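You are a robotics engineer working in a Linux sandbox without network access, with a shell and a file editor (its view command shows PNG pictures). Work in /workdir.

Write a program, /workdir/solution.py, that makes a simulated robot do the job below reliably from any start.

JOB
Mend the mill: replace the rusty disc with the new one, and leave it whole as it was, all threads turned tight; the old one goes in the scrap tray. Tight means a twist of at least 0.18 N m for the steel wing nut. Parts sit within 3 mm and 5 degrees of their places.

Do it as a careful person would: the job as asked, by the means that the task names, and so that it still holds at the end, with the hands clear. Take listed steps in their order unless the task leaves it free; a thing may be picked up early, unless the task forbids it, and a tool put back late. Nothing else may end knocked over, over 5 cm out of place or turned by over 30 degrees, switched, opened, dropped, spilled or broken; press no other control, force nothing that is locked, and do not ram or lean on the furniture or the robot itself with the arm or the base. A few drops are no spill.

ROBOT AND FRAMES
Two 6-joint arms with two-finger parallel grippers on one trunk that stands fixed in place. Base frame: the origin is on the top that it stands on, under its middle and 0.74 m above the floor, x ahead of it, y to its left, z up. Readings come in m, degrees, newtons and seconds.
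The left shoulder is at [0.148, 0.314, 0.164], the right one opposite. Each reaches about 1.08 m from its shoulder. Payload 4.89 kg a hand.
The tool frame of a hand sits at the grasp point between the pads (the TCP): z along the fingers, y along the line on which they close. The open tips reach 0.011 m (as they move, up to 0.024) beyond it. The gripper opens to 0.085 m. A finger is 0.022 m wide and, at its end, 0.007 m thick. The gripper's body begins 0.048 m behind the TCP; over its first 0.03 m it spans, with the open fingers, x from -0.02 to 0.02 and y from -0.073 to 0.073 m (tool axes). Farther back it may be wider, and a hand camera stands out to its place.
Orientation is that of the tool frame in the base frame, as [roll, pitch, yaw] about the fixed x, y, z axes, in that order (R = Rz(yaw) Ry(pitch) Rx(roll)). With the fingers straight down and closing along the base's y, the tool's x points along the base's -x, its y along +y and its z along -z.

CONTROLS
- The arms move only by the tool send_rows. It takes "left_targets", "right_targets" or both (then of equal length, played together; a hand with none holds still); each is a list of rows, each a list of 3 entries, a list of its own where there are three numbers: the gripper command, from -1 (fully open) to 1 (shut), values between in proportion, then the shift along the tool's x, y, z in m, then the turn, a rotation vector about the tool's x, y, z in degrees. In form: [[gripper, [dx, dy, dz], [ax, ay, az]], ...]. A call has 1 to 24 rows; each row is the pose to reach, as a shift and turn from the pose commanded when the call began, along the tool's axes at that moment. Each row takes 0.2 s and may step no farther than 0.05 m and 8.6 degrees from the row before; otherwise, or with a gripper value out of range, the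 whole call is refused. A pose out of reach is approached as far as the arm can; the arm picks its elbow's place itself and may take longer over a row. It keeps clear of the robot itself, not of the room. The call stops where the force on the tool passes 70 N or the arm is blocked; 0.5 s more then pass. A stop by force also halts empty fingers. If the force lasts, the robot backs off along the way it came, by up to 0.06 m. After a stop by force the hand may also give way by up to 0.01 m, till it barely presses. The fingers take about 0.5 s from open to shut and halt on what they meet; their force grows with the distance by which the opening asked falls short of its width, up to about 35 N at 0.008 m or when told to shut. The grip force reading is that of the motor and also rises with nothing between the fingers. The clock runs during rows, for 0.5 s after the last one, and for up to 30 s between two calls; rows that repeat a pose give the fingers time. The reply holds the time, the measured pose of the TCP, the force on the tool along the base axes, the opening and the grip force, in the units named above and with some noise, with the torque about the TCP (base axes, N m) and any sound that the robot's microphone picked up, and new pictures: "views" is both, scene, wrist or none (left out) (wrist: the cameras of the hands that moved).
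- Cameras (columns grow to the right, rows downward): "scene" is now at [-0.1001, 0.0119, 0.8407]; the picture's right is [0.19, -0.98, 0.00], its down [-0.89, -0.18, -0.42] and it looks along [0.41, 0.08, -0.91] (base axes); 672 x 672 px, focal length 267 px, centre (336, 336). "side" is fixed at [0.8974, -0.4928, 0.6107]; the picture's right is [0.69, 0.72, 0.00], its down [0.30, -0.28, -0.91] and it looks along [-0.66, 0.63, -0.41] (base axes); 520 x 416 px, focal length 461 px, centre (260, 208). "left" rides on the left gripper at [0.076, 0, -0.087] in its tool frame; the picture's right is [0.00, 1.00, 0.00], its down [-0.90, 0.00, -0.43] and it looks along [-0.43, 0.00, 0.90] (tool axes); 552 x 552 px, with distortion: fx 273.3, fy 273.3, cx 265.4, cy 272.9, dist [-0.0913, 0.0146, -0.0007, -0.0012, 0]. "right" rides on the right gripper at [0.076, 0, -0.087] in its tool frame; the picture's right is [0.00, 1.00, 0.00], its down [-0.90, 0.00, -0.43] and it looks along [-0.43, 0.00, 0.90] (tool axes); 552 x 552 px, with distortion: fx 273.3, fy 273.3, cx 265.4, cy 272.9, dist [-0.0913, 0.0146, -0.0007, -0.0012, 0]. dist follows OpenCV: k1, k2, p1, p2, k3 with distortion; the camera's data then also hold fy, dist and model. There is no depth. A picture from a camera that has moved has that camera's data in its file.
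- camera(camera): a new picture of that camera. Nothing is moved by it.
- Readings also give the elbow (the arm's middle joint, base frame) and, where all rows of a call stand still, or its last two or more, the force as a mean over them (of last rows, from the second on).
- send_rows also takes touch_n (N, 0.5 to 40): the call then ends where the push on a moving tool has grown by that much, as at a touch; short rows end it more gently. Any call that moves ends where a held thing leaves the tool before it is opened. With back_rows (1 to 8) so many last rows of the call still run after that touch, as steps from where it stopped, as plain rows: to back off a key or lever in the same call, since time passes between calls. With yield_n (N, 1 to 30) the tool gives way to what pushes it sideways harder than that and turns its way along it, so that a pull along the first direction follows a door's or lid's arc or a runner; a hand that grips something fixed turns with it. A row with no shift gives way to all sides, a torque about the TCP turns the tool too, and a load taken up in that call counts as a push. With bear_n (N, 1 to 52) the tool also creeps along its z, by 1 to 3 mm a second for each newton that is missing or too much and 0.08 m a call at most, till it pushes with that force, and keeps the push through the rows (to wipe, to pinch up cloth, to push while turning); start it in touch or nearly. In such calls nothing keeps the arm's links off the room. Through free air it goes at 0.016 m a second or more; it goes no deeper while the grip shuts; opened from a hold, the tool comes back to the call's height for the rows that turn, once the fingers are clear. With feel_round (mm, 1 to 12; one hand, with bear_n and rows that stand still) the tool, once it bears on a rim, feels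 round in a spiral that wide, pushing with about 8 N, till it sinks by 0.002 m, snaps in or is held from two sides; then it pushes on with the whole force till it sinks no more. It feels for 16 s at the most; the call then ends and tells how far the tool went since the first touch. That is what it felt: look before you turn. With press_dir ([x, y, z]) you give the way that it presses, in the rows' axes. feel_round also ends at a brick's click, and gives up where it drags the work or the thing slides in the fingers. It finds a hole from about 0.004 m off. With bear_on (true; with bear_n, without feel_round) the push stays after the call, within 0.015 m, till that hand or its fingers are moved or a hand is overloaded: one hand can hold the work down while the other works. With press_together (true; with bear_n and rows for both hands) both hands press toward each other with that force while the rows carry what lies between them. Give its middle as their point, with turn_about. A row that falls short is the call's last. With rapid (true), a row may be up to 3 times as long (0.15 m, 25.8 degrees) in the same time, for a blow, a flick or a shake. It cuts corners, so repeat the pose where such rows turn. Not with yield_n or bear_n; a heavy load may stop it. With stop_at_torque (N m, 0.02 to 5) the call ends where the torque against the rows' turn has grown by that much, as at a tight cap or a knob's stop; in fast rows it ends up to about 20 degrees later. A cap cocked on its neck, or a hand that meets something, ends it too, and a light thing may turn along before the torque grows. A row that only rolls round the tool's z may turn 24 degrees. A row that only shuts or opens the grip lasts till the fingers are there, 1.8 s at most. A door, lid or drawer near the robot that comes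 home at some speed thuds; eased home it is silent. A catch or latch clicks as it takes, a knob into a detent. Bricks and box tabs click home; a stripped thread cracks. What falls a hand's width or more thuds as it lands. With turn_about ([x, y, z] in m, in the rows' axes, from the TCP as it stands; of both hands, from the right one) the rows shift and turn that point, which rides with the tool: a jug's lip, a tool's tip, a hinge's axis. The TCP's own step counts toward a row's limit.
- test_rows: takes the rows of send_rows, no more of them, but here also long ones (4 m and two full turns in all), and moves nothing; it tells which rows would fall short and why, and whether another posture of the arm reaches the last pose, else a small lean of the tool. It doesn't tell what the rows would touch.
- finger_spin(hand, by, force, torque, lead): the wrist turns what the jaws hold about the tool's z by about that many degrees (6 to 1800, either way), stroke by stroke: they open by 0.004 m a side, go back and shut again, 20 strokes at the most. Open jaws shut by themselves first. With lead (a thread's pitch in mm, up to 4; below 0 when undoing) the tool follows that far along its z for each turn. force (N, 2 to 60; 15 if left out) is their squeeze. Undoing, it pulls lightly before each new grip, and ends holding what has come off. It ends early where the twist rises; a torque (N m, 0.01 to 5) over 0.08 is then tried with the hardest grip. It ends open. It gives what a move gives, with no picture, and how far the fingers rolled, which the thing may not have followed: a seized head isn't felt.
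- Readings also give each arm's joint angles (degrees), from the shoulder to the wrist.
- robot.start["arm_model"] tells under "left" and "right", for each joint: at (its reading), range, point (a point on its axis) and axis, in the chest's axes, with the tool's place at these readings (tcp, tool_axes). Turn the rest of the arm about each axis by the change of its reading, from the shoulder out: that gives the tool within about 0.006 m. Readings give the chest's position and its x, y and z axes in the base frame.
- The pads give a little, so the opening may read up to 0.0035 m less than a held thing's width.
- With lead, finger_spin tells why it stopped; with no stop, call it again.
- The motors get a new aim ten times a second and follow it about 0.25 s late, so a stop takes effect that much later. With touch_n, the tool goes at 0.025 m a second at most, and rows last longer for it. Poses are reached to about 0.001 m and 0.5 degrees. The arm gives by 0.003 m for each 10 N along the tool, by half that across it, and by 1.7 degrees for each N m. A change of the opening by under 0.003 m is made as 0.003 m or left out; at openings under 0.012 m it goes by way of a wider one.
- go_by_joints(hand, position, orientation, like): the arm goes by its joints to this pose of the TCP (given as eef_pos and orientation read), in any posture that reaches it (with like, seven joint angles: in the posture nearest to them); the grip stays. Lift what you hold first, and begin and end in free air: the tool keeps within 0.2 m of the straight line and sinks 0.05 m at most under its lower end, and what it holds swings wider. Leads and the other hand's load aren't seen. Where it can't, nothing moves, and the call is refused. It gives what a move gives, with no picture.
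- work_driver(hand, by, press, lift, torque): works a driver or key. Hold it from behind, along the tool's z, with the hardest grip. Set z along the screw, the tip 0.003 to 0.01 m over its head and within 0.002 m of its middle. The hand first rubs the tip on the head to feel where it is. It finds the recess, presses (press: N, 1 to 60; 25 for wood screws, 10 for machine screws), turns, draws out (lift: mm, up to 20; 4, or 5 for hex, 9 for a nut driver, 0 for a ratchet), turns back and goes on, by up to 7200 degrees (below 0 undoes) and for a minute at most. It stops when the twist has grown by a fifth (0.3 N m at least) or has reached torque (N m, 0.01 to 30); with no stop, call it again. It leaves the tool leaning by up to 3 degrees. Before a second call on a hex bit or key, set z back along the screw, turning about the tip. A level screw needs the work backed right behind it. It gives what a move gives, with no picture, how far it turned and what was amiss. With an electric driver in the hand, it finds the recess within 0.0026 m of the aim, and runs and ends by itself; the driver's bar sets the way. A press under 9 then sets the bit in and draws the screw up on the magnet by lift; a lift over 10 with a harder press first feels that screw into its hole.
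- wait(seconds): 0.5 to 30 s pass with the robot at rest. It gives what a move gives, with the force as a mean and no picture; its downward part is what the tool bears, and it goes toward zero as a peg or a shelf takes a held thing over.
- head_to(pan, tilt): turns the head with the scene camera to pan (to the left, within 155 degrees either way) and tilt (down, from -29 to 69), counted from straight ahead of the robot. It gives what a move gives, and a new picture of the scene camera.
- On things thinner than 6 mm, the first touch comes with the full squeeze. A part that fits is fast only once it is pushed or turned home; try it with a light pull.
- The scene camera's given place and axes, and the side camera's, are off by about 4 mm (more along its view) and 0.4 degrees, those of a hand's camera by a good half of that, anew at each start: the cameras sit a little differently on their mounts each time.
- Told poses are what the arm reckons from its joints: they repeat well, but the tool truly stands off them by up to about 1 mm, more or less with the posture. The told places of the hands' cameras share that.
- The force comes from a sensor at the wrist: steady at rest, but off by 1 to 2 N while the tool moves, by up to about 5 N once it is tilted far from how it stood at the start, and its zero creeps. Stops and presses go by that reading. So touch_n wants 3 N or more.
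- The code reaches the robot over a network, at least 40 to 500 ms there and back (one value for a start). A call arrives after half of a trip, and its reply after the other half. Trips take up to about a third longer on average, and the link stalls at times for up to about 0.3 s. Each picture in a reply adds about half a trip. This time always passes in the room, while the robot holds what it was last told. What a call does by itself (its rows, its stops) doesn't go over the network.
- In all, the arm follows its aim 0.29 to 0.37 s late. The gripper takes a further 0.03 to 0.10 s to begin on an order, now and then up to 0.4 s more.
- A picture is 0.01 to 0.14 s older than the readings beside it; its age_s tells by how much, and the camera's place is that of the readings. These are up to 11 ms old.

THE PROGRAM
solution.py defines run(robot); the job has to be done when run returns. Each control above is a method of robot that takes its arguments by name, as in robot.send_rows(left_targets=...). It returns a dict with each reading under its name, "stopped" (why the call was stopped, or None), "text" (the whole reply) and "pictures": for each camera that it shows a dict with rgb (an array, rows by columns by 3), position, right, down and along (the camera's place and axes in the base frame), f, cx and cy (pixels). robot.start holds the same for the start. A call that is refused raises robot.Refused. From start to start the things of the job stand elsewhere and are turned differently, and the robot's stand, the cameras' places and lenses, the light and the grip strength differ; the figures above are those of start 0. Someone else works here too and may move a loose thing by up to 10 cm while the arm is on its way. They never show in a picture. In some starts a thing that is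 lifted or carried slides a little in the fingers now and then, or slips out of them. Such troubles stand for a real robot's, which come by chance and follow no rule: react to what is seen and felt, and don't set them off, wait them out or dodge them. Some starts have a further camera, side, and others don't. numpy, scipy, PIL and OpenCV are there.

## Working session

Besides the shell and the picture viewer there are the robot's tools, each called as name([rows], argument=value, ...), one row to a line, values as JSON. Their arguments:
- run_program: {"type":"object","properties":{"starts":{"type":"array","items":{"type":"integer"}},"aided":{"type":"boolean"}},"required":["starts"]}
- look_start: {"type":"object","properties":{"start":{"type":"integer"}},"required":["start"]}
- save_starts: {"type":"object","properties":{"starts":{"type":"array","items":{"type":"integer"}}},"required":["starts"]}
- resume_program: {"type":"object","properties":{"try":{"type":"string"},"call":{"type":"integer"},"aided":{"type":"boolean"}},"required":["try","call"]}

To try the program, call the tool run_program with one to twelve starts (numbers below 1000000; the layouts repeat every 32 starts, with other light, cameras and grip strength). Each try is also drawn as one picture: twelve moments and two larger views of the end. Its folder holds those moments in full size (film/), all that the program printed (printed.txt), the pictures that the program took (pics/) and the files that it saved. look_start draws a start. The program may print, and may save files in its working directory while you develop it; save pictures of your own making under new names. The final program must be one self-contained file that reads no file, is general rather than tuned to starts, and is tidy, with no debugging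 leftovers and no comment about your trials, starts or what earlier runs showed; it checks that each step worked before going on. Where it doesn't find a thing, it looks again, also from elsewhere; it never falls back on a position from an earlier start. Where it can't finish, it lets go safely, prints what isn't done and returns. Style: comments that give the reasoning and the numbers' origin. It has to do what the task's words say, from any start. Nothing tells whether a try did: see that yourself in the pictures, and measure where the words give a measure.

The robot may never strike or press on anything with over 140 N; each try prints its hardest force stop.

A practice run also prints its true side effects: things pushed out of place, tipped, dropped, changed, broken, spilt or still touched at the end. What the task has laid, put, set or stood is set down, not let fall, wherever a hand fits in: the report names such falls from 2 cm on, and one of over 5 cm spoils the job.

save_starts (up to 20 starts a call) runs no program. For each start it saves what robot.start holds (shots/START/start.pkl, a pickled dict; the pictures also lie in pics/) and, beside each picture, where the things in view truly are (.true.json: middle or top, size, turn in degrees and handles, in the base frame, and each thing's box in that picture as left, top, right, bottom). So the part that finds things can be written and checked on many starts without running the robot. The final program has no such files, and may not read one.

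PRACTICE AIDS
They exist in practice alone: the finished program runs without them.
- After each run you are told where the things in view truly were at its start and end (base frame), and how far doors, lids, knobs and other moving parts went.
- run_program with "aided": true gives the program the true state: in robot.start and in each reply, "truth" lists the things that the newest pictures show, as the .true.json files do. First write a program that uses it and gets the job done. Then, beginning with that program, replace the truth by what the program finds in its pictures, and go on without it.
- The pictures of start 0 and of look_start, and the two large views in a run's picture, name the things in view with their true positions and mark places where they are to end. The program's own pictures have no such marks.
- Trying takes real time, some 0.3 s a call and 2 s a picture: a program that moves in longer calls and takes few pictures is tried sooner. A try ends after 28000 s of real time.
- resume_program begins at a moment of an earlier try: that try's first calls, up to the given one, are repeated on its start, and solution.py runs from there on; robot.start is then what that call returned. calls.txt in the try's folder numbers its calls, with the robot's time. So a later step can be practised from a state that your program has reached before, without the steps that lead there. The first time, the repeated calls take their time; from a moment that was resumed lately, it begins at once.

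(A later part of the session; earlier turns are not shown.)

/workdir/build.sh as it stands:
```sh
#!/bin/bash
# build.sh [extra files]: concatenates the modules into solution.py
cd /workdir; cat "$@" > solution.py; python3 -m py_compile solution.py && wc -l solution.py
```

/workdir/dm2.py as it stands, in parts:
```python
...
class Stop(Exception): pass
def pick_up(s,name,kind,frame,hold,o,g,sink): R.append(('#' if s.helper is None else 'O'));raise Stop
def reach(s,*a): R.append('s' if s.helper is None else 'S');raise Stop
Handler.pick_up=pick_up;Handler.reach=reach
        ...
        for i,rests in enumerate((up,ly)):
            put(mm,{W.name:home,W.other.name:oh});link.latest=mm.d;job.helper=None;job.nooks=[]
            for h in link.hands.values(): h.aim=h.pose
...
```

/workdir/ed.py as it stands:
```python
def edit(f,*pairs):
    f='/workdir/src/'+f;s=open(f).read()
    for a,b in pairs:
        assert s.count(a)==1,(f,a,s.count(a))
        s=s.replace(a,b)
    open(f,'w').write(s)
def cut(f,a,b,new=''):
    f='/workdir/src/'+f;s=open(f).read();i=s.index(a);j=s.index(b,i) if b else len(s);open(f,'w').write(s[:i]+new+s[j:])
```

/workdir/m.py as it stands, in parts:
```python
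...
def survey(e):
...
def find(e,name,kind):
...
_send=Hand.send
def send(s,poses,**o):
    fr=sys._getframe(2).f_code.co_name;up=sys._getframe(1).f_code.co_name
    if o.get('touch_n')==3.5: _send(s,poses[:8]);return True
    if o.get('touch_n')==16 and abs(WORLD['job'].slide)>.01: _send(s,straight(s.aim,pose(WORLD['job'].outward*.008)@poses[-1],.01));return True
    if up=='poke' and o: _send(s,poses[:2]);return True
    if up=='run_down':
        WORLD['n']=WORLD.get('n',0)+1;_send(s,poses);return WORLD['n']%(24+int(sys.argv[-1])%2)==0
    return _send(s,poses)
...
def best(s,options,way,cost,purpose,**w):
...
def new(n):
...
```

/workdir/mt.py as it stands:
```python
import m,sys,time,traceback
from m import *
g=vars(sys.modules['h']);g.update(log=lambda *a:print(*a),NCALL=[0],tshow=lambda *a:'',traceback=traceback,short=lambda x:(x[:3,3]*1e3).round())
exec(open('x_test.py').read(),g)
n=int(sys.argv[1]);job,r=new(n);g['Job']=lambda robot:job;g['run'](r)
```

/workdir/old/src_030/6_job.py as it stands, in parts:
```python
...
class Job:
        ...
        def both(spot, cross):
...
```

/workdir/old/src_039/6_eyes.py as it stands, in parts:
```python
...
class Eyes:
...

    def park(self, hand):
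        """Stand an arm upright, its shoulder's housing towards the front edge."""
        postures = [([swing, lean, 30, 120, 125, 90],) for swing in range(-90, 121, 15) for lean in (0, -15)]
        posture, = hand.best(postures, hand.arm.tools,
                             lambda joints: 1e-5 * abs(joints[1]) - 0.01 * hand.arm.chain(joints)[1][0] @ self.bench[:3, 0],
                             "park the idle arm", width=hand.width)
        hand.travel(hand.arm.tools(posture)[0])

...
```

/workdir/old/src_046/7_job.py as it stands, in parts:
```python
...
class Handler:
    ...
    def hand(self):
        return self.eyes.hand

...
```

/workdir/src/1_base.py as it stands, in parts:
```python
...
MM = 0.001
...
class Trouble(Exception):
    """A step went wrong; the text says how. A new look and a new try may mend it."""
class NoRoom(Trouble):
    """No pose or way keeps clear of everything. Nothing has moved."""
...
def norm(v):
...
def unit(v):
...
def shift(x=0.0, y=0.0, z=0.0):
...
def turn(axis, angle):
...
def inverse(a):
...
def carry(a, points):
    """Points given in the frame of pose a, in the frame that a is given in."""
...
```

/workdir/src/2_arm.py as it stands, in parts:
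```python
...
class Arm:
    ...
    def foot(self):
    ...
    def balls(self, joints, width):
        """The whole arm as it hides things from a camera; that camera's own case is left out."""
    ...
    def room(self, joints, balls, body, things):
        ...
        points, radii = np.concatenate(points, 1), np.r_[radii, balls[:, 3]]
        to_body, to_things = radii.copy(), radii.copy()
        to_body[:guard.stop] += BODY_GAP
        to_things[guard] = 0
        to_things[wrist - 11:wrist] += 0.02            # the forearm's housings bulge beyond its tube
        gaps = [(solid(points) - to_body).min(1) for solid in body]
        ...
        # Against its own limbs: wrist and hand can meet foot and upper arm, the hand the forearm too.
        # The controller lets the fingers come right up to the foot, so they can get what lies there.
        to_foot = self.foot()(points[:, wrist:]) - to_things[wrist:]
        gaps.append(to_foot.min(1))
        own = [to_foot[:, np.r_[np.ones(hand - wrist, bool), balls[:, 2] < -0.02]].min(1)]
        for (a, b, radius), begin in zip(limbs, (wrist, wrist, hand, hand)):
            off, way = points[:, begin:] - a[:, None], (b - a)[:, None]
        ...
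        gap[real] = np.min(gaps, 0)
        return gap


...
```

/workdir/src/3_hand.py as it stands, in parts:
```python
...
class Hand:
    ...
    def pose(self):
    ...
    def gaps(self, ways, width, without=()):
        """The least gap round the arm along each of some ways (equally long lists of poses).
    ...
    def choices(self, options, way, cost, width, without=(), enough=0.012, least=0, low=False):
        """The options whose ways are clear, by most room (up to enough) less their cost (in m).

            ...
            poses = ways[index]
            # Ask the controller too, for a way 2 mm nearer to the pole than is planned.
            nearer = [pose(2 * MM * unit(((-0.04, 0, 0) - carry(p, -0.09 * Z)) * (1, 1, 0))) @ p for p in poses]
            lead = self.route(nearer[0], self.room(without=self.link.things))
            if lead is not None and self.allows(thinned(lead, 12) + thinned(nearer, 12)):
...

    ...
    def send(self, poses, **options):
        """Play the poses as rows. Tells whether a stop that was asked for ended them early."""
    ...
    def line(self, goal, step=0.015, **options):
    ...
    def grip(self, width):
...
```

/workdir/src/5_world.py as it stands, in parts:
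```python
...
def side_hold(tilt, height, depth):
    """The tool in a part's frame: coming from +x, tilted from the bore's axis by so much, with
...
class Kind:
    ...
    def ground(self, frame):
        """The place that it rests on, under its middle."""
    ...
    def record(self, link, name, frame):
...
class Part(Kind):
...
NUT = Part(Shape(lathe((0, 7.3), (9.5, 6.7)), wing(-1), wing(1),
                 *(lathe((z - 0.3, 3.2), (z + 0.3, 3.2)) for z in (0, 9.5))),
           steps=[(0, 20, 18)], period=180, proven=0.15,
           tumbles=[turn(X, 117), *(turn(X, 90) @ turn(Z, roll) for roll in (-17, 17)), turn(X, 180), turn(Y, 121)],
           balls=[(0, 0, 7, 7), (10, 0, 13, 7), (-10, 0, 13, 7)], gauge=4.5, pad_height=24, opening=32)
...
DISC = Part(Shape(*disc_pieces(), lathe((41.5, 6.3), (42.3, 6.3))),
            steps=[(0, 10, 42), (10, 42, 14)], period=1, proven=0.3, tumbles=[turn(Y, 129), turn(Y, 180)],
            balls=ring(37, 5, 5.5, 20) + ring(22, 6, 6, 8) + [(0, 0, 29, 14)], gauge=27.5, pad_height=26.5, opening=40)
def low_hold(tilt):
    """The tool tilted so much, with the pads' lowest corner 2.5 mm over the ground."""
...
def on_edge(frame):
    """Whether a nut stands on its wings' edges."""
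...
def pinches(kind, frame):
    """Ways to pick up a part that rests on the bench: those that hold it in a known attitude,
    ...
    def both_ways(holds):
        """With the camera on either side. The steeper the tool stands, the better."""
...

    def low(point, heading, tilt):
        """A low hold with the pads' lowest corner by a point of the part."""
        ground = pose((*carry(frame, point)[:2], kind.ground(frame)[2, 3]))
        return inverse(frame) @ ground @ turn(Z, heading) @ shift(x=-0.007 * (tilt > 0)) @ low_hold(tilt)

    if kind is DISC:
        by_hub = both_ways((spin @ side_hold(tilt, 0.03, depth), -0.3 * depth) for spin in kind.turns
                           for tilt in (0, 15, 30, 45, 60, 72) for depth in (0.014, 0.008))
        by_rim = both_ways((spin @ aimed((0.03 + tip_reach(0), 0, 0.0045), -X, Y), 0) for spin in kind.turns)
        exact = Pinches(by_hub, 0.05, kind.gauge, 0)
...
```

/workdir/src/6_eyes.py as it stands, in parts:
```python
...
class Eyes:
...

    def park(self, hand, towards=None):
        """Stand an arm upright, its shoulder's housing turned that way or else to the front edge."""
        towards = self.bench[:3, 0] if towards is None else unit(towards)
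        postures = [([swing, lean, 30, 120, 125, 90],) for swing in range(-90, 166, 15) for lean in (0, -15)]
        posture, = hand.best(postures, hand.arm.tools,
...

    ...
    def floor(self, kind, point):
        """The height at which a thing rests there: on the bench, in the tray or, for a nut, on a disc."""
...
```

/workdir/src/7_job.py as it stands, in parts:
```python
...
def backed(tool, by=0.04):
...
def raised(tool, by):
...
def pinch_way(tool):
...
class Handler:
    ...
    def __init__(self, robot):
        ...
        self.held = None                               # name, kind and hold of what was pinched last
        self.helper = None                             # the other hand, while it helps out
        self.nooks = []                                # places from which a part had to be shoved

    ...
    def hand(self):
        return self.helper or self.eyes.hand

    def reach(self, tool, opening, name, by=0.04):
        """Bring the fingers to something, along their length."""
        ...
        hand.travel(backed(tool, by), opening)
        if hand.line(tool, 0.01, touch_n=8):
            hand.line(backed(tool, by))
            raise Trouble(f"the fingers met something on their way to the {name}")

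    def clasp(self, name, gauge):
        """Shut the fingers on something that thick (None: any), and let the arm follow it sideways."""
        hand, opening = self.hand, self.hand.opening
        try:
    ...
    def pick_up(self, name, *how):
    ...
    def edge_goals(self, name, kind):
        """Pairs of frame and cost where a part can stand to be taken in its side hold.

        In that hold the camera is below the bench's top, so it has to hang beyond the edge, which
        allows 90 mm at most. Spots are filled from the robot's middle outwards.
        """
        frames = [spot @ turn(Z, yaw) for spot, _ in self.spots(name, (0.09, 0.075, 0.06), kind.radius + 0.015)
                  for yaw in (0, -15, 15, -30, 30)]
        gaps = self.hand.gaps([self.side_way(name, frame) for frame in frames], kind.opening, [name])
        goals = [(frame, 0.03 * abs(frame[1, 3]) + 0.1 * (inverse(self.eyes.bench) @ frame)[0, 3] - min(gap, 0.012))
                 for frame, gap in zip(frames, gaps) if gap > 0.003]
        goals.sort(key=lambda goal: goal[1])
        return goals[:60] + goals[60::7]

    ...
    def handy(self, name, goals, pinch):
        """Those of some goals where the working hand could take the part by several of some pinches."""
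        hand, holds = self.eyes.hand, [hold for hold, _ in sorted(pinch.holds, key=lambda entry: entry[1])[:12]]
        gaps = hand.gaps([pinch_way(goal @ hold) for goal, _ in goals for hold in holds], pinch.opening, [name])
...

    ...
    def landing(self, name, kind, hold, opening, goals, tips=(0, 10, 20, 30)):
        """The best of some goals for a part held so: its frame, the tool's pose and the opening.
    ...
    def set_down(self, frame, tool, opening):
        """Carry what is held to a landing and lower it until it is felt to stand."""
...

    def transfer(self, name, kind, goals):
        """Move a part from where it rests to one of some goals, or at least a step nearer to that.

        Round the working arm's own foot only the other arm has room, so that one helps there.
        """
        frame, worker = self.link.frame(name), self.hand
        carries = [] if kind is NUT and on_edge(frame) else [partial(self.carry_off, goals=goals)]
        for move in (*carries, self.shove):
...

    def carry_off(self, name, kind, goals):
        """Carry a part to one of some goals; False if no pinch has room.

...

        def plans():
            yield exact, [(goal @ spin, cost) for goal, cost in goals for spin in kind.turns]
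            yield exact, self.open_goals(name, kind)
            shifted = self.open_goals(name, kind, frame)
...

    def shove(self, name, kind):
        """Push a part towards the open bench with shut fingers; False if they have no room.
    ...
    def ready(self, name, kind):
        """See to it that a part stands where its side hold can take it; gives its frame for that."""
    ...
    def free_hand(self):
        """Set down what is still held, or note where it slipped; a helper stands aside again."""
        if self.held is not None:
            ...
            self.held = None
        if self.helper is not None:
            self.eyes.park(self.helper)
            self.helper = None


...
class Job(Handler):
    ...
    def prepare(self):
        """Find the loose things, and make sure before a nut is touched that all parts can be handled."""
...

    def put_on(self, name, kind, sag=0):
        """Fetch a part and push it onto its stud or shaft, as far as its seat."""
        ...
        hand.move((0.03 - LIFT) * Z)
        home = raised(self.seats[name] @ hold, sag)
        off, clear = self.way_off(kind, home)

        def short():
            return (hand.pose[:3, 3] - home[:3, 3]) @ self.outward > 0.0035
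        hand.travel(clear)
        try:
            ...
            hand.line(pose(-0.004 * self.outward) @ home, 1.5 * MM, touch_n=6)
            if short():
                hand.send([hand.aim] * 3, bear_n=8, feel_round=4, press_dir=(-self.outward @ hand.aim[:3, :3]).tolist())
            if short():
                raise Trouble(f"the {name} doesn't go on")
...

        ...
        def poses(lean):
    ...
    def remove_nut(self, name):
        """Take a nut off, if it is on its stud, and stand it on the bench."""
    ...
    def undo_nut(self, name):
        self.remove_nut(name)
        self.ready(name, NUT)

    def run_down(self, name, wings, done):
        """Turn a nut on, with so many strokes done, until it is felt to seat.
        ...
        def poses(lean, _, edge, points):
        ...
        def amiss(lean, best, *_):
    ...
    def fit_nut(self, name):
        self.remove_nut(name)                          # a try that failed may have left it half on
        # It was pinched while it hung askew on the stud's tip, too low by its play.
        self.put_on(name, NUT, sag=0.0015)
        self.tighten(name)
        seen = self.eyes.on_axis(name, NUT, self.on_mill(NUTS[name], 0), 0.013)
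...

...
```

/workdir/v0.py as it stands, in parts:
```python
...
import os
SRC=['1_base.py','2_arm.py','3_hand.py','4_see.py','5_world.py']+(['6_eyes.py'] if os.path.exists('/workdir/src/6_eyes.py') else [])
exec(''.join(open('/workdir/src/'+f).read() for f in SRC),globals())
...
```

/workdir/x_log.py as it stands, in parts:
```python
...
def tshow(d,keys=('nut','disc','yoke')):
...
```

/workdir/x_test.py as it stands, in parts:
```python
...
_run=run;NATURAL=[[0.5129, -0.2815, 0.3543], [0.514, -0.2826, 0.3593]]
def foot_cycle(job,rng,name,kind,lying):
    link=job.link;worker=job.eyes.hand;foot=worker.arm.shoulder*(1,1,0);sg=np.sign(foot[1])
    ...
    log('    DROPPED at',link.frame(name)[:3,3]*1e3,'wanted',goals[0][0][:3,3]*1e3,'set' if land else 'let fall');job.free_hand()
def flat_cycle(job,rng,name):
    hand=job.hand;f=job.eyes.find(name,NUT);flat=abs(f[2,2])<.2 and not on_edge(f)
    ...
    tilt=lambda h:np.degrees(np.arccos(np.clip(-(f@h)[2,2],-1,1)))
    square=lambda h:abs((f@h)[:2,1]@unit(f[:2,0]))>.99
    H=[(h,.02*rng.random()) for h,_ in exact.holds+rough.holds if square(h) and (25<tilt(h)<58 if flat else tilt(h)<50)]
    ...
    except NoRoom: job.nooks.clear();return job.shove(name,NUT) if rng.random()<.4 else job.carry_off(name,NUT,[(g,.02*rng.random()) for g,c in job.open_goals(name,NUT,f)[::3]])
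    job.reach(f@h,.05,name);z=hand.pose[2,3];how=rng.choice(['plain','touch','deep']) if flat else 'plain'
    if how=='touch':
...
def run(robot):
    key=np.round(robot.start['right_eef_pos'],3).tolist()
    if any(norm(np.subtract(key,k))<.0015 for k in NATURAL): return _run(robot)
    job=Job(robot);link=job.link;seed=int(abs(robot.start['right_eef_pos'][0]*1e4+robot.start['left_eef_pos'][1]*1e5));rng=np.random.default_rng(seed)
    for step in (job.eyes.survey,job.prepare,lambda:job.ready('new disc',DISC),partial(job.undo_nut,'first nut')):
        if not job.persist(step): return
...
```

```bash
cd /workdir && cp -r src old/src_050 && python3 - <<'EOF'
from ed import *
edit('2_arm.py',("""        # The controller lets the fingers come right up to the foot, so they can get what lies there.
        to_foot = self.foot()(points[:, wrist:]) - to_things[wrist:]
        gaps.append(to_foot.min(1))
        own = [to_foot[:, np.r_[np.ones(hand - wrist, bool), balls[:, 2] < -0.02]].min(1)]
""","""        # The controller wants 5 mm more at the foot, but lets the finger tips come right up to it.
        to_foot = self.foot()(points[:, wrist:]) - to_things[wrist:] - 0.005
        gaps.append(to_foot.min(1))
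        own = [to_foot[:, np.r_[np.full(hand - wrist, True), balls[:, 2] < 0]].min(1)]
"""))
edit('3_hand.py',("""            # Ask the controller too, for a way 2 mm nearer to the pole than is planned.
            nearer = [pose(2 * MM * unit(((-0.04, 0, 0) - carry(p, -0.09 * Z)) * (1, 1, 0))) @ p for p in poses]
""","""            # Ask the controller too, for a way 2 mm nearer to the pole or the foot than is planned.
            offs = [(np.array([(-0.04, 0, 0), self.arm.shoulder]) - carry(p, -0.09 * Z)) * (1, 1, 0) for p in poses]
            nearer = [pose(2 * MM * unit(min(off, key=norm))) @ p for off, p in zip(offs, poses)]
"""))
edit('5_world.py',('''        ground = pose((*carry(frame, point)[:2], kind.ground(frame)[2, 3]))
        return inverse(frame) @ ground @ turn(Z, heading) @ shift(x=-0.007 * (tilt > 0)) @ low_hold(tilt)
''','''        ground = pose((*carry(frame, point)[:2], kind.ground(frame)[2, 3]))
        # Where one wing stands higher, level jaws would squeeze the nut out: they lean most of the way with it.
        rise = frame[:3, 0] * np.sign(frame[2, 0])
        lower_finger = pose(-0.025 * unit(rise * (1, 1, 0)))
        lean = lower_finger @ turn(np.cross(rise, Z), 0.7 * np.degrees(np.arcsin(rise[2]))) @ inverse(lower_finger)
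        return inverse(frame) @ ground @ lean @ turn(Z, heading) @ shift(x=-0.007 * (tilt > 0)) @ low_hold(tilt)
'''))
edit('6_eyes.py',('''    def park(self, hand, towards=None):
        """Stand an arm upright, its shoulder's housing turned that way or else to the front edge."""
        towards = self.bench[:3, 0] if towards is None else unit(towards)
''','''    def park(self, hand):
        """Stand an arm upright, its shoulder's housing turned to the front edge."""
        towards = self.bench[:3, 0]
'''))
edit('7_job.py',
("""        self.helper = None                             # the other hand, while it helps out
""",""),
("return self.helper or self.eyes.hand","return self.eyes.hand"),
("""        if hand.line(tool, 0.01, touch_n=8):
            hand.line(backed(tool, by))
            raise Trouble(f"the fingers met something on their way to the {name}")
""","""        try:
            if hand.line(tool, 0.01, touch_n=8):
                raise Trouble(f"the fingers met something on their way to the {name}")
        except Trouble:
            hand.line(backed(tool, by))
            raise
"""),
("""        allows 90 mm at most. Spots are filled from the robot's middle outwards.
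        \"\"\"
""","""        allows 90 mm at most. The nuts get the spots next to the post: they skip far when they slip,
        and are hard to get at by the arm's foot. The disc leaves room for both.
        \"\"\"
        aside = 0.29 if kind is DISC else 0
"""),
("""        goals = [(frame, 0.03 * abs(frame[1, 3]) + 0.1 * (inverse(self.eyes.bench) @ frame)[0, 3] - min(gap, 0.012))
                 for frame, gap in zip(frames, gaps) if gap > 0.003]
""","""        goals = [(frame, 0.03 * abs(abs(frame[1, 3]) - aside) + 0.1 * (inverse(self.eyes.bench) @ frame)[0, 3]
                  - min(gap, 0.012)) for frame, gap in zip(frames, gaps) if gap > 0.003]
"""),
("hand, holds = self.eyes.hand, [hold","hand, holds = self.hand, [hold"),
("where the working hand could take","where the hand could take"),
('''"""Set down what is still held, or note where it slipped; a helper stands aside again."""''','''"""Set down what is still held, or note where it slipped."""'''),
("""        if self.helper is not None:
            self.eyes.park(self.helper)
            self.helper = None
""",""),
("def put_on(self, name, kind, sag=0):","def put_on(self, name, kind):"),
("""        home = raised(self.seats[name] @ hold, sag)
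""","""        home = raised(self.seats[name] @ hold, 0.0008)   # the seat was felt with the part hanging low by its play
"""),
("""        def short():
            return (hand.pose[:3, 3] - home[:3, 3]) @ self.outward > 0.0035
""","""        def amiss():
            return (hand.pose[:3, 3] - home[:3, 3]) @ self.eyes.mill[:3, :3]
"""),
("""            if short():
                hand.send([hand.aim] * 3,""","""            if amiss()[2] > 0.0035:
                hand.send([hand.aim] * 3,"""),
("""            if short():
                raise Trouble(f"the {name} doesn't go on")
""","""            if abs(amiss()[2]) > 0.0035 or norm(amiss()[:2]) > 0.006:     # too deep or aside, it has gone past
                raise Trouble(f"the {name} doesn't go on")
"""),
("""        # It was pinched while it hung askew on the stud's tip, too low by its play.
        self.put_on(name, NUT, sag=0.0015)
""","""        self.put_on(name, NUT)
"""))
cut('7_job.py','    def transfer(self','    def carry_off(self','''    def transfer(self, name, kind, goals):
        """Move a part from where it rests to one of some goals, or at least a step nearer to that."""
        pinchable = kind is DISC or not on_edge(self.link.frame(name))
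        if not (pinchable and self.carry_off(name, kind, goals) or self.shove(name, kind)):
            raise NoRoom(f"there is no room to get at the {name}")

''')
EOF
python3 ft.py | tail -1; cat po.py; python3 po.py 2>&1 | tail -60
```

```text
(array([-5,  0,  5, 10, 15, 20, 25]), array([10, 24, 22, 15, 23,  9,  4]))
import glob,re,numpy as np
# depth and sideways offset of the push onto the stud/shaft against where the part was taken off
for f in sorted(glob.glob('runs/04[236]*/log.txt')+glob.glob('runs/050*257/log.txt')):
    L=open(f).read().split('\n');out=[]
    for i,l in enumerate(L):
        m=re.match(r'\s+pick (\w+ \w+) .*\((0.032|0.04),0.0(045|275)\)',l)
        if not m: continue
        r=[]
        for x in L[i+1:i+9]:
            if 'let_go' in x or 'FAIL' in x or 'DROPPED' in x: break
            t=re.search(r'#\d+ \S+ (.*?)\[([-\d. ]+)\] \[',x)
            if t: r.append(('F' if 'sank' in t[1] or 'fe' in t[1] else 'L' if 'left the' in t[1] else 't')+str(np.round(np.array(t[2].split(),float)).astype(int).tolist()).replace(' ',''))
        if not r or r[0][0]!='L': out.append(m[1][0]+':'+('>'.join(r) or 'NONE'))
    print(f[5:17],' '.join(out))
042_start108 n:t[98,-101,135] f:t[43,-46,142] s:t[37,-160,133]>F[46,-160,132]
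042_start110 n:t[98,-99,135] f:t[34,-45,142]>F[43,-46,141] s:t[45,-160,132]
042_start111 n:NONE n:t[74,-6,138] f:t[36,63,133]>F[45,63,131] s:t[35,-62,134]>F[44,-63,132]
042_start112 n:NONE n:t[67,102,136]>F[99,103,138] f:t[46,162,133]
042_start114 n:t[100,-5,139] f:t[36,64,133]>F[45,64,131] s:NONE s:t[44,-61,132]
042_start115 
042_start116 
042_start117 n:NONE
042_start118 n:t[98,-5,139] f:t[34,63,133]>F[44,64,132] s:NONE s:NONE
042_start119 
042_start96/ n:t[118,101,136]>F[102,100,136] f:NONE f:NONE f:t[156,40,132] s:NONE s:t[165,161,133]>F[156,160,132]
042_start99/ 
043_start140 n:t[98,-100,135] f:t[42,-46,141] s:t[34,-160,134]>F[43,-160,135]
043_start142 n:t[98,-100,136] f:t[43,-46,141] s:t[35,-159,134]>F[44,-160,132]
043_start143 n:t[81,-6,139]>F[99,-7,141] f:t[45,63,131] s:t[36,-63,132]>F[44,-62,132]
043_start144 n:t[99,103,135] f:t[44,161,132] s:t[44,48,142]
043_start146 n:t[72,-5,139] f:t[36,63,132]>F[44,64,131] s:NONE s:t[44,-62,134]
043_start149 n:t[99,-5,139] f:t[34,63,133]>F[43,63,131] s:t[35,-63,133]>F[44,-62,132]
043_start150 n:t[98,-6,139] f:t[35,62,132]>F[44,63,132]
043_start151 n:t[71,-5,139]>F[99,-6,140] f:t[44,63,132] s:t[43,-62,133]
043_start152 n:t[99,-5,139] f:t[36,61,132]>F[44,63,132] s:t[44,-62,132]
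043_start153 n:t[70,-6,140]>F[100,-6,143] f:t[36,63,133]>F[45,64,132] s:t[44,-62,133]
043_start155 n:t[99,-6,139] f:t[35,64,133]>F[44,63,130] s:t[44,-62,132]
043_start160 n:t[125,100,135]>F[102,100,137] f:NONE f:t[156,40,133] s:t[165,159,133]>F[156,160,132]
046_start224 n:t[102,101,136] s:t[164,161,133]>L[155,160,132] s:t[165,160,133]>F[156,160,131] f:t[156,40,132]
046_start226 n:t[99,-101,136] s:t[45,-160,132] f:t[44,-46,142]
046_start227 n:t[98,104,140] s:t[35,46,143]>F[44,47,142] f:t[37,160,132]>F[45,161,132]
046_start228 n:t[73,-100,136]>F[99,-101,137] s:t[36,-160,134]>F[45,-160,133] f:t[42,-46,141]
046_start230 n:t[71,-5,139]>F[99,-6,141] s:t[45,-63,134] f:t[35,62,133]>F[44,63,131]
046_start241 n:t[98,-50,135] s:t[44,-110,133] f:t[34,22,139]>F[43,22,137]
046_start243 n:t[98,56,139] s:t[43,-21,138] f:t[44,113,132]
046_start246 n:t[87,-5,138]>F[99,-5,139] s:t[45,-62,133] f:t[44,64,132]
046_start247 n:t[95,-5,138] s:t[44,-62,134] f:t[35,64,133]>F[44,64,131]
046_start249 n:t[99,-4,139] s:t[45,-62,132] f:t[36,63,133]>F[45,64,132]
046_start253 n:t[72,104,136]>F[99,103,137] s:t[44,48,142] f:t[36,162,133]>F[45,161,132]
046_start255 n:t[72,-6,140] s:t[44,-62,132] f:t[44,64,132]
050_start257 n:t[98,-5,139] s:t[43,-62,133] f:t[36,63,132]>F[49,60,124]>t[49,60,124] f:t[34,64,134]>F[43,63,131]
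```

```bash
cd /workdir; sed -i "s/R.append(('#' if s.helper is None else 'O'))/R.append('#')/; s/R.append('s' if s.helper is None else 'S')/R.append('s')/; s/job.helper=None;//" dm2.py; (python3 m.py 0 2 16 > /tmp/m1.txt 2>&1 &) ; python3 m.py 1 17 19 > /tmp/m2.txt 2>&1; sleep 5; cat /tmp/m1.txt /tmp/m2.txt
```

```text
0 0.1 t 347 cpu 20 handle:75,0,17|15 handle:75,0,17|15 handle:66,0,13|6 set:(0.20 -0.29),0|18 set:(0.20 0.00),0|12 turn:0|7 set:(0.20 0.06),0|11 turn:-15|7 slide:-1,75,0|6 set:(0.14 -0.12),10|13 
   FAIL put the new disc on the shaft: the new disc doesn't go on
2 -0.1 t 345 cpu 25 handle:79,-20,7|10 handle:75,0,17|15 handle:66,0,13|6 set:(-0.00 -0.29),0|17 set:(-0.00 -0.13),0|14 turn:-5|7 set:(-0.00 -0.19),0|12 turn:-15|7 slide:-1,75,0|6 set:(0.17 0.08),10|13 
   FAIL put the new disc on the shaft: the new disc doesn't go on
16 0.1 t 370 cpu 28 handle:75,10,17|15 handle:83,25,7|5 handle:72,16,13|5 set:(-0.03 -0.17),0|21 set:(-0.00 -0.27),0|11 turn:0|7 set:(0.17 -0.06),30|13 turn:-5|2 set:(0.17 -0.09),0|14 set:(0.17 -0.06),0|14 set:(0.17 -0.09),0|14 set:(0.17 -0.06),0|14 set:(0.17 -0.09),0|14 set:(0.17 -0.06),0|14 
   FAIL take off the second nut: the second nut can't be stood ready
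1 0.0 t 349 cpu 29 handle:75,30,17|15 handle:75,-15,17|15 handle:74,-20,13|3 set:(-0.00 -0.26),0|19 set:(-0.00 -0.14),0|11 turn:0|7 set:(-0.03 -0.19),0|11 turn:-15|7 slide:-1,75,0|6 set:(0.09 0.23),20|15 
   FAIL put the new disc on the shaft: the new disc doesn't go on
17 -0.05 t 355 cpu 29 handle:83,40,7|6 handle:75,0,17|15 handle:66,-4,13|6 set:(-0.02 -0.14),0|16 set:(-0.00 -0.23),0|12 turn:20|4 set:(-0.00 -0.29),0|12 turn:-15|7 slide:-1,75,0|6 set:(0.04 0.15),10|10 
   FAIL put the new disc on the shaft: the new disc doesn't go on
19 0.05 t 349 cpu 27 handle:75,20,17|15 handle:79,-40,7|2 handle:74,24,9|3 set:(-0.00 -0.15),0|21 set:(-0.00 -0.23),0|12 turn:0|7 set:(-0.00 -0.29),0|13 turn:-10|5 slide:-1,85,-15|7 set:(0.07 0.15),20|13 
   FAIL put the new disc on the shaft: the new disc doesn't go on
```

```bash
cd /workdir && python3 - <<'EOF'
from ed import *
edit('7_job.py',("""        self.remove_nut(name)
        self.ready(name, NUT)
""","""        self.remove_nut(name)
        if self.eyes.floor(NUT, self.eyes.find(name, NUT)[:3, 3]):     # fallen into the tray or onto the new disc
            self.ready(name, NUT)
"""))
s=open('m.py').read()
s=s.replace("    if up=='poke' and o:","    if fr=='put_on' and o.get('touch_n')==6 and len(poses)>3 and abs(norm(poses[1][:3,3]-poses[0][:3,3])-.0015)<.0002: _send(s,poses[:-3]);return True\n    if up=='poke' and o:")
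open('m.py','w').write(s)
EOF
cat > eg.py <<'EOF'
from m import *
for n in map(int,sys.argv[1:]):
    job,mm=new(n);LOOK[0]=False;job.eyes.survey();job.prepare();link=job.link
    print(n,link.frame('new disc')[:3,3],'tilt',np.degrees(np.arccos(-job.holds['new disc'][2,2])))
    G=job.edge_goals('new disc',DISC)
    print(' '.join('%.2f,%.2f:%.1f'%(*g[:2,3],c*1e3) for g,c in G[:70:3]))
EOF
python3 eg.py 16 17 19 1
```

```text
16 [ 0.11 -0.13  0.  ] tilt 72.0
-0.00,-0.29:-21.0 -0.00,-0.28:-20.7 -0.00,-0.30:-20.7 -0.00,-0.27:-20.4 -0.00,-0.31:-20.4 -0.00,-0.26:-20.1 -0.00,-0.24:-19.5 -0.02,-0.29:-19.5 -0.02,-0.29:-19.5 -0.02,-0.28:-19.2 -0.02,-0.28:-19.2 -0.02,-0.30:-19.2 -0.02,-0.27:-18.9 -0.00,-0.22:-18.9 -0.02,-0.31:-18.9 -0.00,-0.25:-18.7 -0.02,-0.26:-18.6 -0.00,-0.21:-18.6 -0.02,-0.32:-18.6 -0.02,-0.25:-18.3 -0.02,-0.25:-18.3 -0.03,-0.28:-17.7 -0.03,-0.26:-17.1 -0.03,-0.33:-16.8
17 [ 0.26 -0.18  0.  ] tilt 65.99999999999999
-0.00,-0.29:-21.0 -0.00,-0.28:-20.7 -0.00,-0.30:-20.7 -0.00,-0.27:-20.4 -0.00,-0.31:-20.4 -0.00,-0.26:-20.1 -0.00,-0.25:-19.8 -0.00,-0.24:-19.5 -0.02,-0.29:-19.5 -0.02,-0.28:-19.2 -0.02,-0.28:-19.2 -0.00,-0.23:-19.2 -0.02,-0.30:-19.2 -0.02,-0.27:-18.9 -0.00,-0.22:-18.9 -0.02,-0.31:-18.9 -0.00,-0.23:-18.8 -0.02,-0.26:-18.6 -0.02,-0.26:-18.6 -0.02,-0.32:-18.6 -0.02,-0.25:-18.3 -0.00,-0.18:-17.7 -0.03,-0.31:-17.4 -0.03,-0.25:-16.8
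19 [ 0.02 -0.12  0.  ] tilt 74.0
-0.00,-0.29:-21.0 -0.00,-0.28:-20.7 -0.00,-0.30:-20.7 -0.00,-0.27:-20.4 -0.00,-0.31:-20.4 -0.00,-0.26:-20.1 -0.00,-0.25:-19.8 -0.02,-0.29:-19.5 -0.02,-0.29:-19.5 -0.00,-0.23:-19.2 -0.02,-0.28:-19.2 -0.02,-0.30:-19.2 -0.00,-0.22:-18.9 -0.02,-0.27:-18.9 -0.02,-0.31:-18.9 -0.02,-0.31:-18.9 -0.00,-0.21:-18.6 -0.02,-0.26:-18.6 -0.02,-0.32:-18.6 -0.00,-0.20:-18.3 -0.02,-0.25:-18.3 -0.03,-0.28:-17.7 -0.03,-0.31:-17.4 -0.00,-0.15:-16.8
1 [ 0.11 -0.24  0.  ] tilt 74.0
-0.00,-0.29:-21.0 -0.00,-0.28:-20.7 -0.00,-0.30:-20.7 -0.00,-0.27:-20.4 -0.00,-0.31:-20.4 -0.00,-0.26:-20.1 -0.00,-0.24:-19.5 -0.02,-0.29:-19.5 -0.02,-0.28:-19.2 -0.02,-0.28:-19.2 -0.02,-0.30:-19.2 -0.02,-0.30:-19.2 -0.02,-0.27:-18.9 -0.02,-0.27:-18.9 -0.02,-0.31:-18.9 -0.00,-0.21:-18.6 -0.02,-0.26:-18.6 -0.02,-0.32:-18.6 -0.02,-0.25:-18.3 -0.00,-0.20:-18.3 -0.02,-0.24:-18.0 -0.03,-0.30:-17.7 -0.00,-0.16:-17.1 -0.03,-0.24:-16.5
```

```bash
cd /workdir && python3 - <<'EOF'
from ed import *
edit('7_job.py',("""            yield exact, [(goal @ spin, cost) for goal, cost in goals for spin in kind.turns]
""","""            for some in (goals[:15], goals[15:]):      # the best goals are worth a less handy pinch
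                yield exact, [(goal @ spin, cost) for goal, cost in some for spin in kind.turns]
"""))
EOF
(python3 m.py 0 2 16 > /tmp/m1.txt 2>&1 &) ; python3 m.py 1 17 19 > /tmp/m2.txt 2>&1; sleep 8; cat /tmp/m1.txt /tmp/m2.txt
```

```text
0 0.1 t 581 cpu 20 handle:75,0,17|15 handle:75,0,17|15 handle:66,0,13|6 set:(0.20 -0.29),0|18 set:(0.20 0.00),0|12 turn:0|7 set:(0.20 0.06),0|11 turn:-15|7 slide:-1,75,0|6 set:(0.14 -0.12),10|13 slide:-1,75,0|6 turn:0|7 tighten:10,10,-6|10 turn:15|7 tighten:40,10,-6|10
2 -0.1 t 582 cpu 30 handle:79,-20,7|10 handle:75,0,17|15 handle:66,0,13|6 set:(-0.00 -0.29),0|17 set:(-0.00 -0.13),0|14 turn:-5|7 set:(-0.00 -0.19),0|12 turn:-15|7 slide:-1,75,0|6 set:(0.17 0.08),10|13 slide:-1,75,0|6 turn:0|7 tighten:10,10,-6|10 turn:5|2 tighten:25,10,-6|9
16 0.1 t 612 cpu 40 handle:75,10,17|15 handle:83,25,7|5 handle:72,16,13|5 set:(-0.03 -0.17),0|21 set:(-0.00 -0.27),0|11 turn:0|7 set:(0.17 -0.06),30|13 turn:-5|2 slide:-1,85,-15|7 set:(0.09 0.21),20|1 slide:-1,85,-15|7 set:(-0.00 -0.16),0|14 turn:5|7 tighten:15,10,-6|9 turn:15|7 tighten:40,10,-6|10
1 0.0 t 601 cpu 47 handle:75,30,17|15 handle:75,-15,17|15 handle:74,-20,13|3 set:(-0.00 -0.26),0|19 set:(-0.00 -0.14),0|11 turn:0|7 set:(-0.03 -0.19),0|11 turn:-15|7 slide:-1,75,0|6 set:(0.09 0.23),20|15 slide:-1,75,0|6 turn:0|7 tighten:10,85,6|10 turn:15|7 tighten:25,85,6|10
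17 -0.05 t 592 cpu 39 handle:83,40,7|6 handle:75,0,17|15 handle:66,-4,13|6 set:(-0.02 -0.14),0|16 set:(-0.00 -0.23),0|12 turn:20|4 set:(-0.00 -0.29),0|12 turn:-15|7 slide:-1,75,0|6 set:(0.04 0.15),10|10 slide:-1,75,0|6 turn:0|7 tighten:10,85,6|10 turn:10|5 tighten:20,85,6|10
19 0.05 t 598 cpu 52 handle:75,20,17|15 handle:79,-40,7|2 handle:74,24,9|3 set:(-0.00 -0.26),0|12 set:(-0.00 -0.14),0|11 turn:0|7 set:(-0.03 -0.19),0|14 turn:-10|5 slide:-1,85,-15|7 set:(0.07 0.15),20|13 slide:-1,85,-15|7 turn:-20|4 tighten:0,85,6|10 turn:15|7 tighten:25,85,6|10
```

```bash
cd /workdir && python3 - <<'EOF'
from ed import *
edit('5_world.py',("""        by_hub = both_ways((spin @ side_hold(tilt, 0.03, depth), -0.3 * depth) for spin in kind.turns
                           for tilt in (0, 15, 30, 45, 60, 72) for depth in (0.014, 0.008))
""","""        # With some tilt, the hand can set it down nearer to the arm's foot.
        by_hub = both_ways((spin @ side_hold(tilt, 0.03, depth), 0.003 * (tilt < 30) - 0.3 * depth)
                           for spin in kind.turns for tilt in (0, 15, 30, 45, 60, 72) for depth in (0.014, 0.008))
"""))
EOF
(python3 m.py 0 16 3 > /tmp/m1.txt 2>&1 &) ; python3 m.py 1 17 19 > /tmp/m2.txt 2>&1; sleep 3; cat /tmp/m1.txt /tmp/m2.txt
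```

```text
0 0.1 t 588 cpu 21 handle:75,0,17|15 handle:75,0,17|15 handle:66,0,13|6 set:(0.20 -0.29),0|18 set:(0.20 0.00),0|12 turn:0|7 set:(0.20 0.06),0|11 turn:-15|7 slide:-1,75,0|6 set:(0.14 -0.12),10|13 slide:-1,75,0|6 turn:0|7 tighten:10,85,6|10 turn:15|7 tighten:25,85,6|10
16 0.1 t 618 cpu 54 handle:75,10,17|15 handle:83,25,7|5 handle:72,16,13|5 set:(-0.00 -0.29),0|13 set:(-0.00 -0.14),0|11 turn:0|7 set:(-0.00 -0.20),0|12 turn:-5|2 slide:-1,85,-15|7 set:(0.09 0.21),20|1 slide:-1,85,-15|7 turn:5|7 tighten:15,85,6|10 turn:15|7 tighten:25,85,6|10
3 0.1 t 616 cpu 56 handle:75,10,17|15 handle:83,25,7|5 handle:72,16,13|5 set:(-0.00 -0.29),0|18 set:(-0.00 -0.14),0|11 turn:0|7 set:(-0.00 -0.20),0|12 turn:-5|2 slide:1,85,15|7 set:(0.04 0.19),20|10 slide:1,85,15|7 turn:5|7 tighten:15,85,6|10 turn:15|7 tighten:25,85,6|10
1 0.0 t 596 cpu 44 handle:75,30,17|15 handle:75,-15,17|15 handle:74,-20,13|3 set:(-0.00 -0.29),0|12 set:(-0.00 -0.14),0|11 turn:0|7 set:(-0.00 -0.20),0|12 turn:-15|7 slide:-1,75,0|6 set:(0.09 0.23),20|15 slide:-1,75,0|6 turn:0|7 tighten:10,85,6|10 turn:15|7 tighten:25,85,6|10
17 -0.05 t 612 cpu 41 handle:83,40,7|6 handle:75,0,17|15 handle:66,-4,13|6 set:(-0.00 -0.29),0|18 set:(-0.00 -0.17),0|12 turn:20|4 set:(-0.03 -0.12),0|9 turn:-15|7 slide:-1,75,0|6 set:(0.04 0.15),10|10 slide:-1,75,0|6 turn:0|7 tighten:10,85,6|10 turn:10|5 tighten:20,85,6|10
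19 0.05 t 608 cpu 45 handle:75,20,17|15 handle:79,-40,7|2 handle:74,24,9|3 set:(-0.00 -0.29),0|13 set:(-0.00 -0.14),0|11 turn:0|7 set:(-0.00 -0.20),0|13 turn:-10|5 slide:-1,85,-15|7 set:(0.07 0.15),20|13 slide:-1,85,-15|7 turn:-20|4 tighten:0,85,6|10 turn:15|7 tighten:25,85,6|10
```

```bash
cd /workdir && python3 - <<'EOF'
import re,pickle,glob
s=open('x_test.py').read()
i=s.index('def foot_cycle');j=s.index('def flat_cycle')
s=s[:i]+'''def foot_cycle(job,rng,name,kind,post):
    link=job.link;hand=job.hand;foot=hand.arm.shoulder*(1,1,0);sg=np.sign(foot[1]);R=.075
    a=np.radians(rng.uniform(-45,70));d=np.array([np.sin(a),-sg*np.cos(a),0])
    if post: foot,R=0*Z,.05;a=np.radians(rng.uniform(-40,45));d=np.array([np.sin(a),sg*np.cos(a),0])
    f=job.eyes.find(name,kind)
    if kind is NUT and on_edge(f): job.shove(name,NUT);f=job.eyes.find(name,kind)
    att=inverse(kind.ground(f))@f
    goals=[(pose(foot+(R+.035+kind.radius+.012*k)*d)@turn(Z,y)@att,.004*k+.002*rng.random()) for k in range(5) for y in range(0,360,30)]
    exact,rough=pinches(kind,f);land=None
    for h,_ in hand.choices(rough.holds,lambda h,_:pinch_way(f@h),lambda h,c:.03*abs((f@h)[2,2]+.7)+.3*c,rough.opening,[name],low=True):
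        with suppress(NoRoom):
            land=job.landing(name,kind,h,rough.opening,goals,[0]);break
    if not land: raise NoRoom('test cannot place')
    job.pick_up(name,kind,f,h,rough.opening,rough.gauge,rough.sink);hand.line(backed(hand.aim,.02));job.set_down(*land)
    f=job.eyes.find(name,kind);p=kind.ground(f)[:3,3];d=unit(p-foot);base=np.degrees(np.arctan2(d[1],d[0]));near=rng.uniform(0,.012)
    T=[(pose(p+d*(kind.radius+.012))@t,pose(foot+d*(R+2*kind.radius-.014+near+.005*k))@t,.004*k+1e-4*abs(off)) for k in range(4) for off in (0,-20,20) for tilt in (55,65,75) for fl in (0,180) for t in [turn(Z,base+off)@low_hold(tilt)@turn(Z,fl)]]
    s,e,_=hand.best(T,lambda s,e,c:[backed(s,.03),s,e],lambda s,e,c:c,'look',width=0,without=[name],low=True,enough=.004)
    hand.grip(0);job.reach(s,0,name,.03);hand.line(e,3*MM,touch_n=7);kind.record(link,name,pose(carry(hand.aim,(0,0,.024))*(1,1,0)-d*.012-p)@f);hand.line(s)
    log('    DROPPED by','post' if post else 'foot',link.frame(name)[:3,3]*1e3,'up %.2f'%f[2,2],'r %.0f'%(1e3*norm(kind.ground(link.frame(name))[:3,3]-foot)),tshow(link.latest))
'''+s[j:]
i=s.index('    res=[]')
s=s[:i]+'''    res=[]
    try:
        for i in range(4):
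            link.doubt=0
            for k in range(4):
                if link.latest['time_s']>1250: break
                try: job.free_hand();flat_cycle(job,rng,'first nut')
                except Trouble as e: log('TEST',repr(e),'#%d'%NCALL[0],tshow(link.latest))
            name,kind=('new disc',DISC) if i==1 and rng.random()<.4 else ('first nut',NUT)
            if link.latest['time_s']>1050: continue
            try:
                job.free_hand()
                if kind is NUT and rng.random()<.3: job.ready(name,NUT)
                foot_cycle(job,rng,name,kind,kind is NUT and rng.random()<.35)
            except Trouble as e: log('TEST',repr(e),'#%d'%NCALL[0],tshow(link.latest));res.append('T');continue
            ok=False
            for k in range(3):
                link.doubt=.003*k
                try: job.free_hand();job.ready(name,kind);ok=True;break
                except Trouble as e:
                    log('FAIL',repr(e),'#%d'%NCALL[0],tshow(link.latest));res.append('f')
                    if link.latest['time_s']>1350: break
            res.append('ok' if ok else 'LOST');log('CYCLE',i,ok,link.latest['time_s'])
            if not ok: return print(res)
    except Exception: log('CRASH',traceback.format_exc());res.append('CRASH')
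    print(res)
'''
s=s.replace("how=rng.choice(['plain','touch','deep']) if flat else 'plain'","how='plain'")
s=s.replace("square=lambda h:abs((f@h)[:2,1]@unit(f[:2,0]))>.99","square=lambda h:abs(unit((f@h)[:2,1])@unit(f[:2,0]))>.99")
open('x_test.py','w').write(s)
EOF
ls shots | head -80 | tr '\n' ' '; timeout 500 python3 mt.py 16 2>&1 | cut -c1-200 | tail -50
```

```text
0 1 10 1000 1001 1002 11 12 123456 128 13 14 15 16 160 17 18 19 2 20 21 22 23 24 25 257 26 27 272 28 29 3 30 31 32 33 34 38 4 4321 5 50003 50004 51 6 64 65 7 777777 8 83 9 96 999999    CARRY right True cpu 3 45.2
   TOPPLE
   TURN up -0.45
PINCH ok plain tilt 45 axis 45 F [0. 0. 0.] 
PINCH ok plain tilt 30 axis 60 F [0. 0. 0.] 
TEST NoRoom('there is no room to look') #0 
   CARRY right True cpu 1 288.7
PINCH ok plain tilt 35 axis 55 F [0. 0. 0.] 
PINCH ok plain tilt 45 axis 45 F [0. 0. 0.] 
PINCH ok plain tilt 45 axis 45 F [0. 0. 0.] 
    DROPPED by foot [ 102.59 -292.38    0.  ] up 1.00 r 135 
   CARRY right True cpu 1 404.7
CYCLE 1 True 412.3
PINCH ok plain tilt 30 axis 60 F [0. 0. 0.] 
PINCH ok plain tilt 30 axis 120 F [0. 0. 0.] 
PINCH ok plain tilt 45 axis 45 F [0. 0. 0.] 
PINCH ok plain tilt 30 axis 60 F [0. 0. 0.] 
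   CARRY right True cpu 2 527.4
TEST NoRoom('test cannot place') #0 
   TOPPLE
   TURN up -0.45
PINCH ok plain tilt 35 axis 55 F [0. 0. 0.] 
PINCH ok plain tilt 55 axis 35 F [0. 0. 0.] 
   CARRY right True cpu 2 644.2
    DROPPED by foot [ 138.29 -379.31    0.3 ] up 1.00 r 88 
   CARRY right True cpu 2 733.8
CYCLE 3 True 741.2
['T', 'ok', 'T', 'ok']
```

```bash
cd /workdir && python3 - <<'EOF'
s=open('x_test.py').read()
s=s.replace("""    if any(norm(np.subtract(key,k))<.0015 for k in NATURAL): return _run(robot)
    job=Job(robot);link=job.link;seed=int(abs(robot.start['right_eef_pos'][0]*1e4+robot.start['left_eef_pos'][1]*1e5));rng=np.random.default_rng(seed)
""","""    seed=int(abs(robot.start['right_eef_pos'][0]*1e4+robot.start['left_eef_pos'][1]*1e4));rng=np.random.default_rng(seed)
    if any(norm(np.subtract(key,k))<.0015 for k in NATURAL) or seed%4==0: return _run(robot)
    job=Job(robot);link=job.link
""")
open('x_test.py','w').write(s)
EOF
./build.sh src/*.py x_log.py x_test.py
```

```text
2282 solution.py
```

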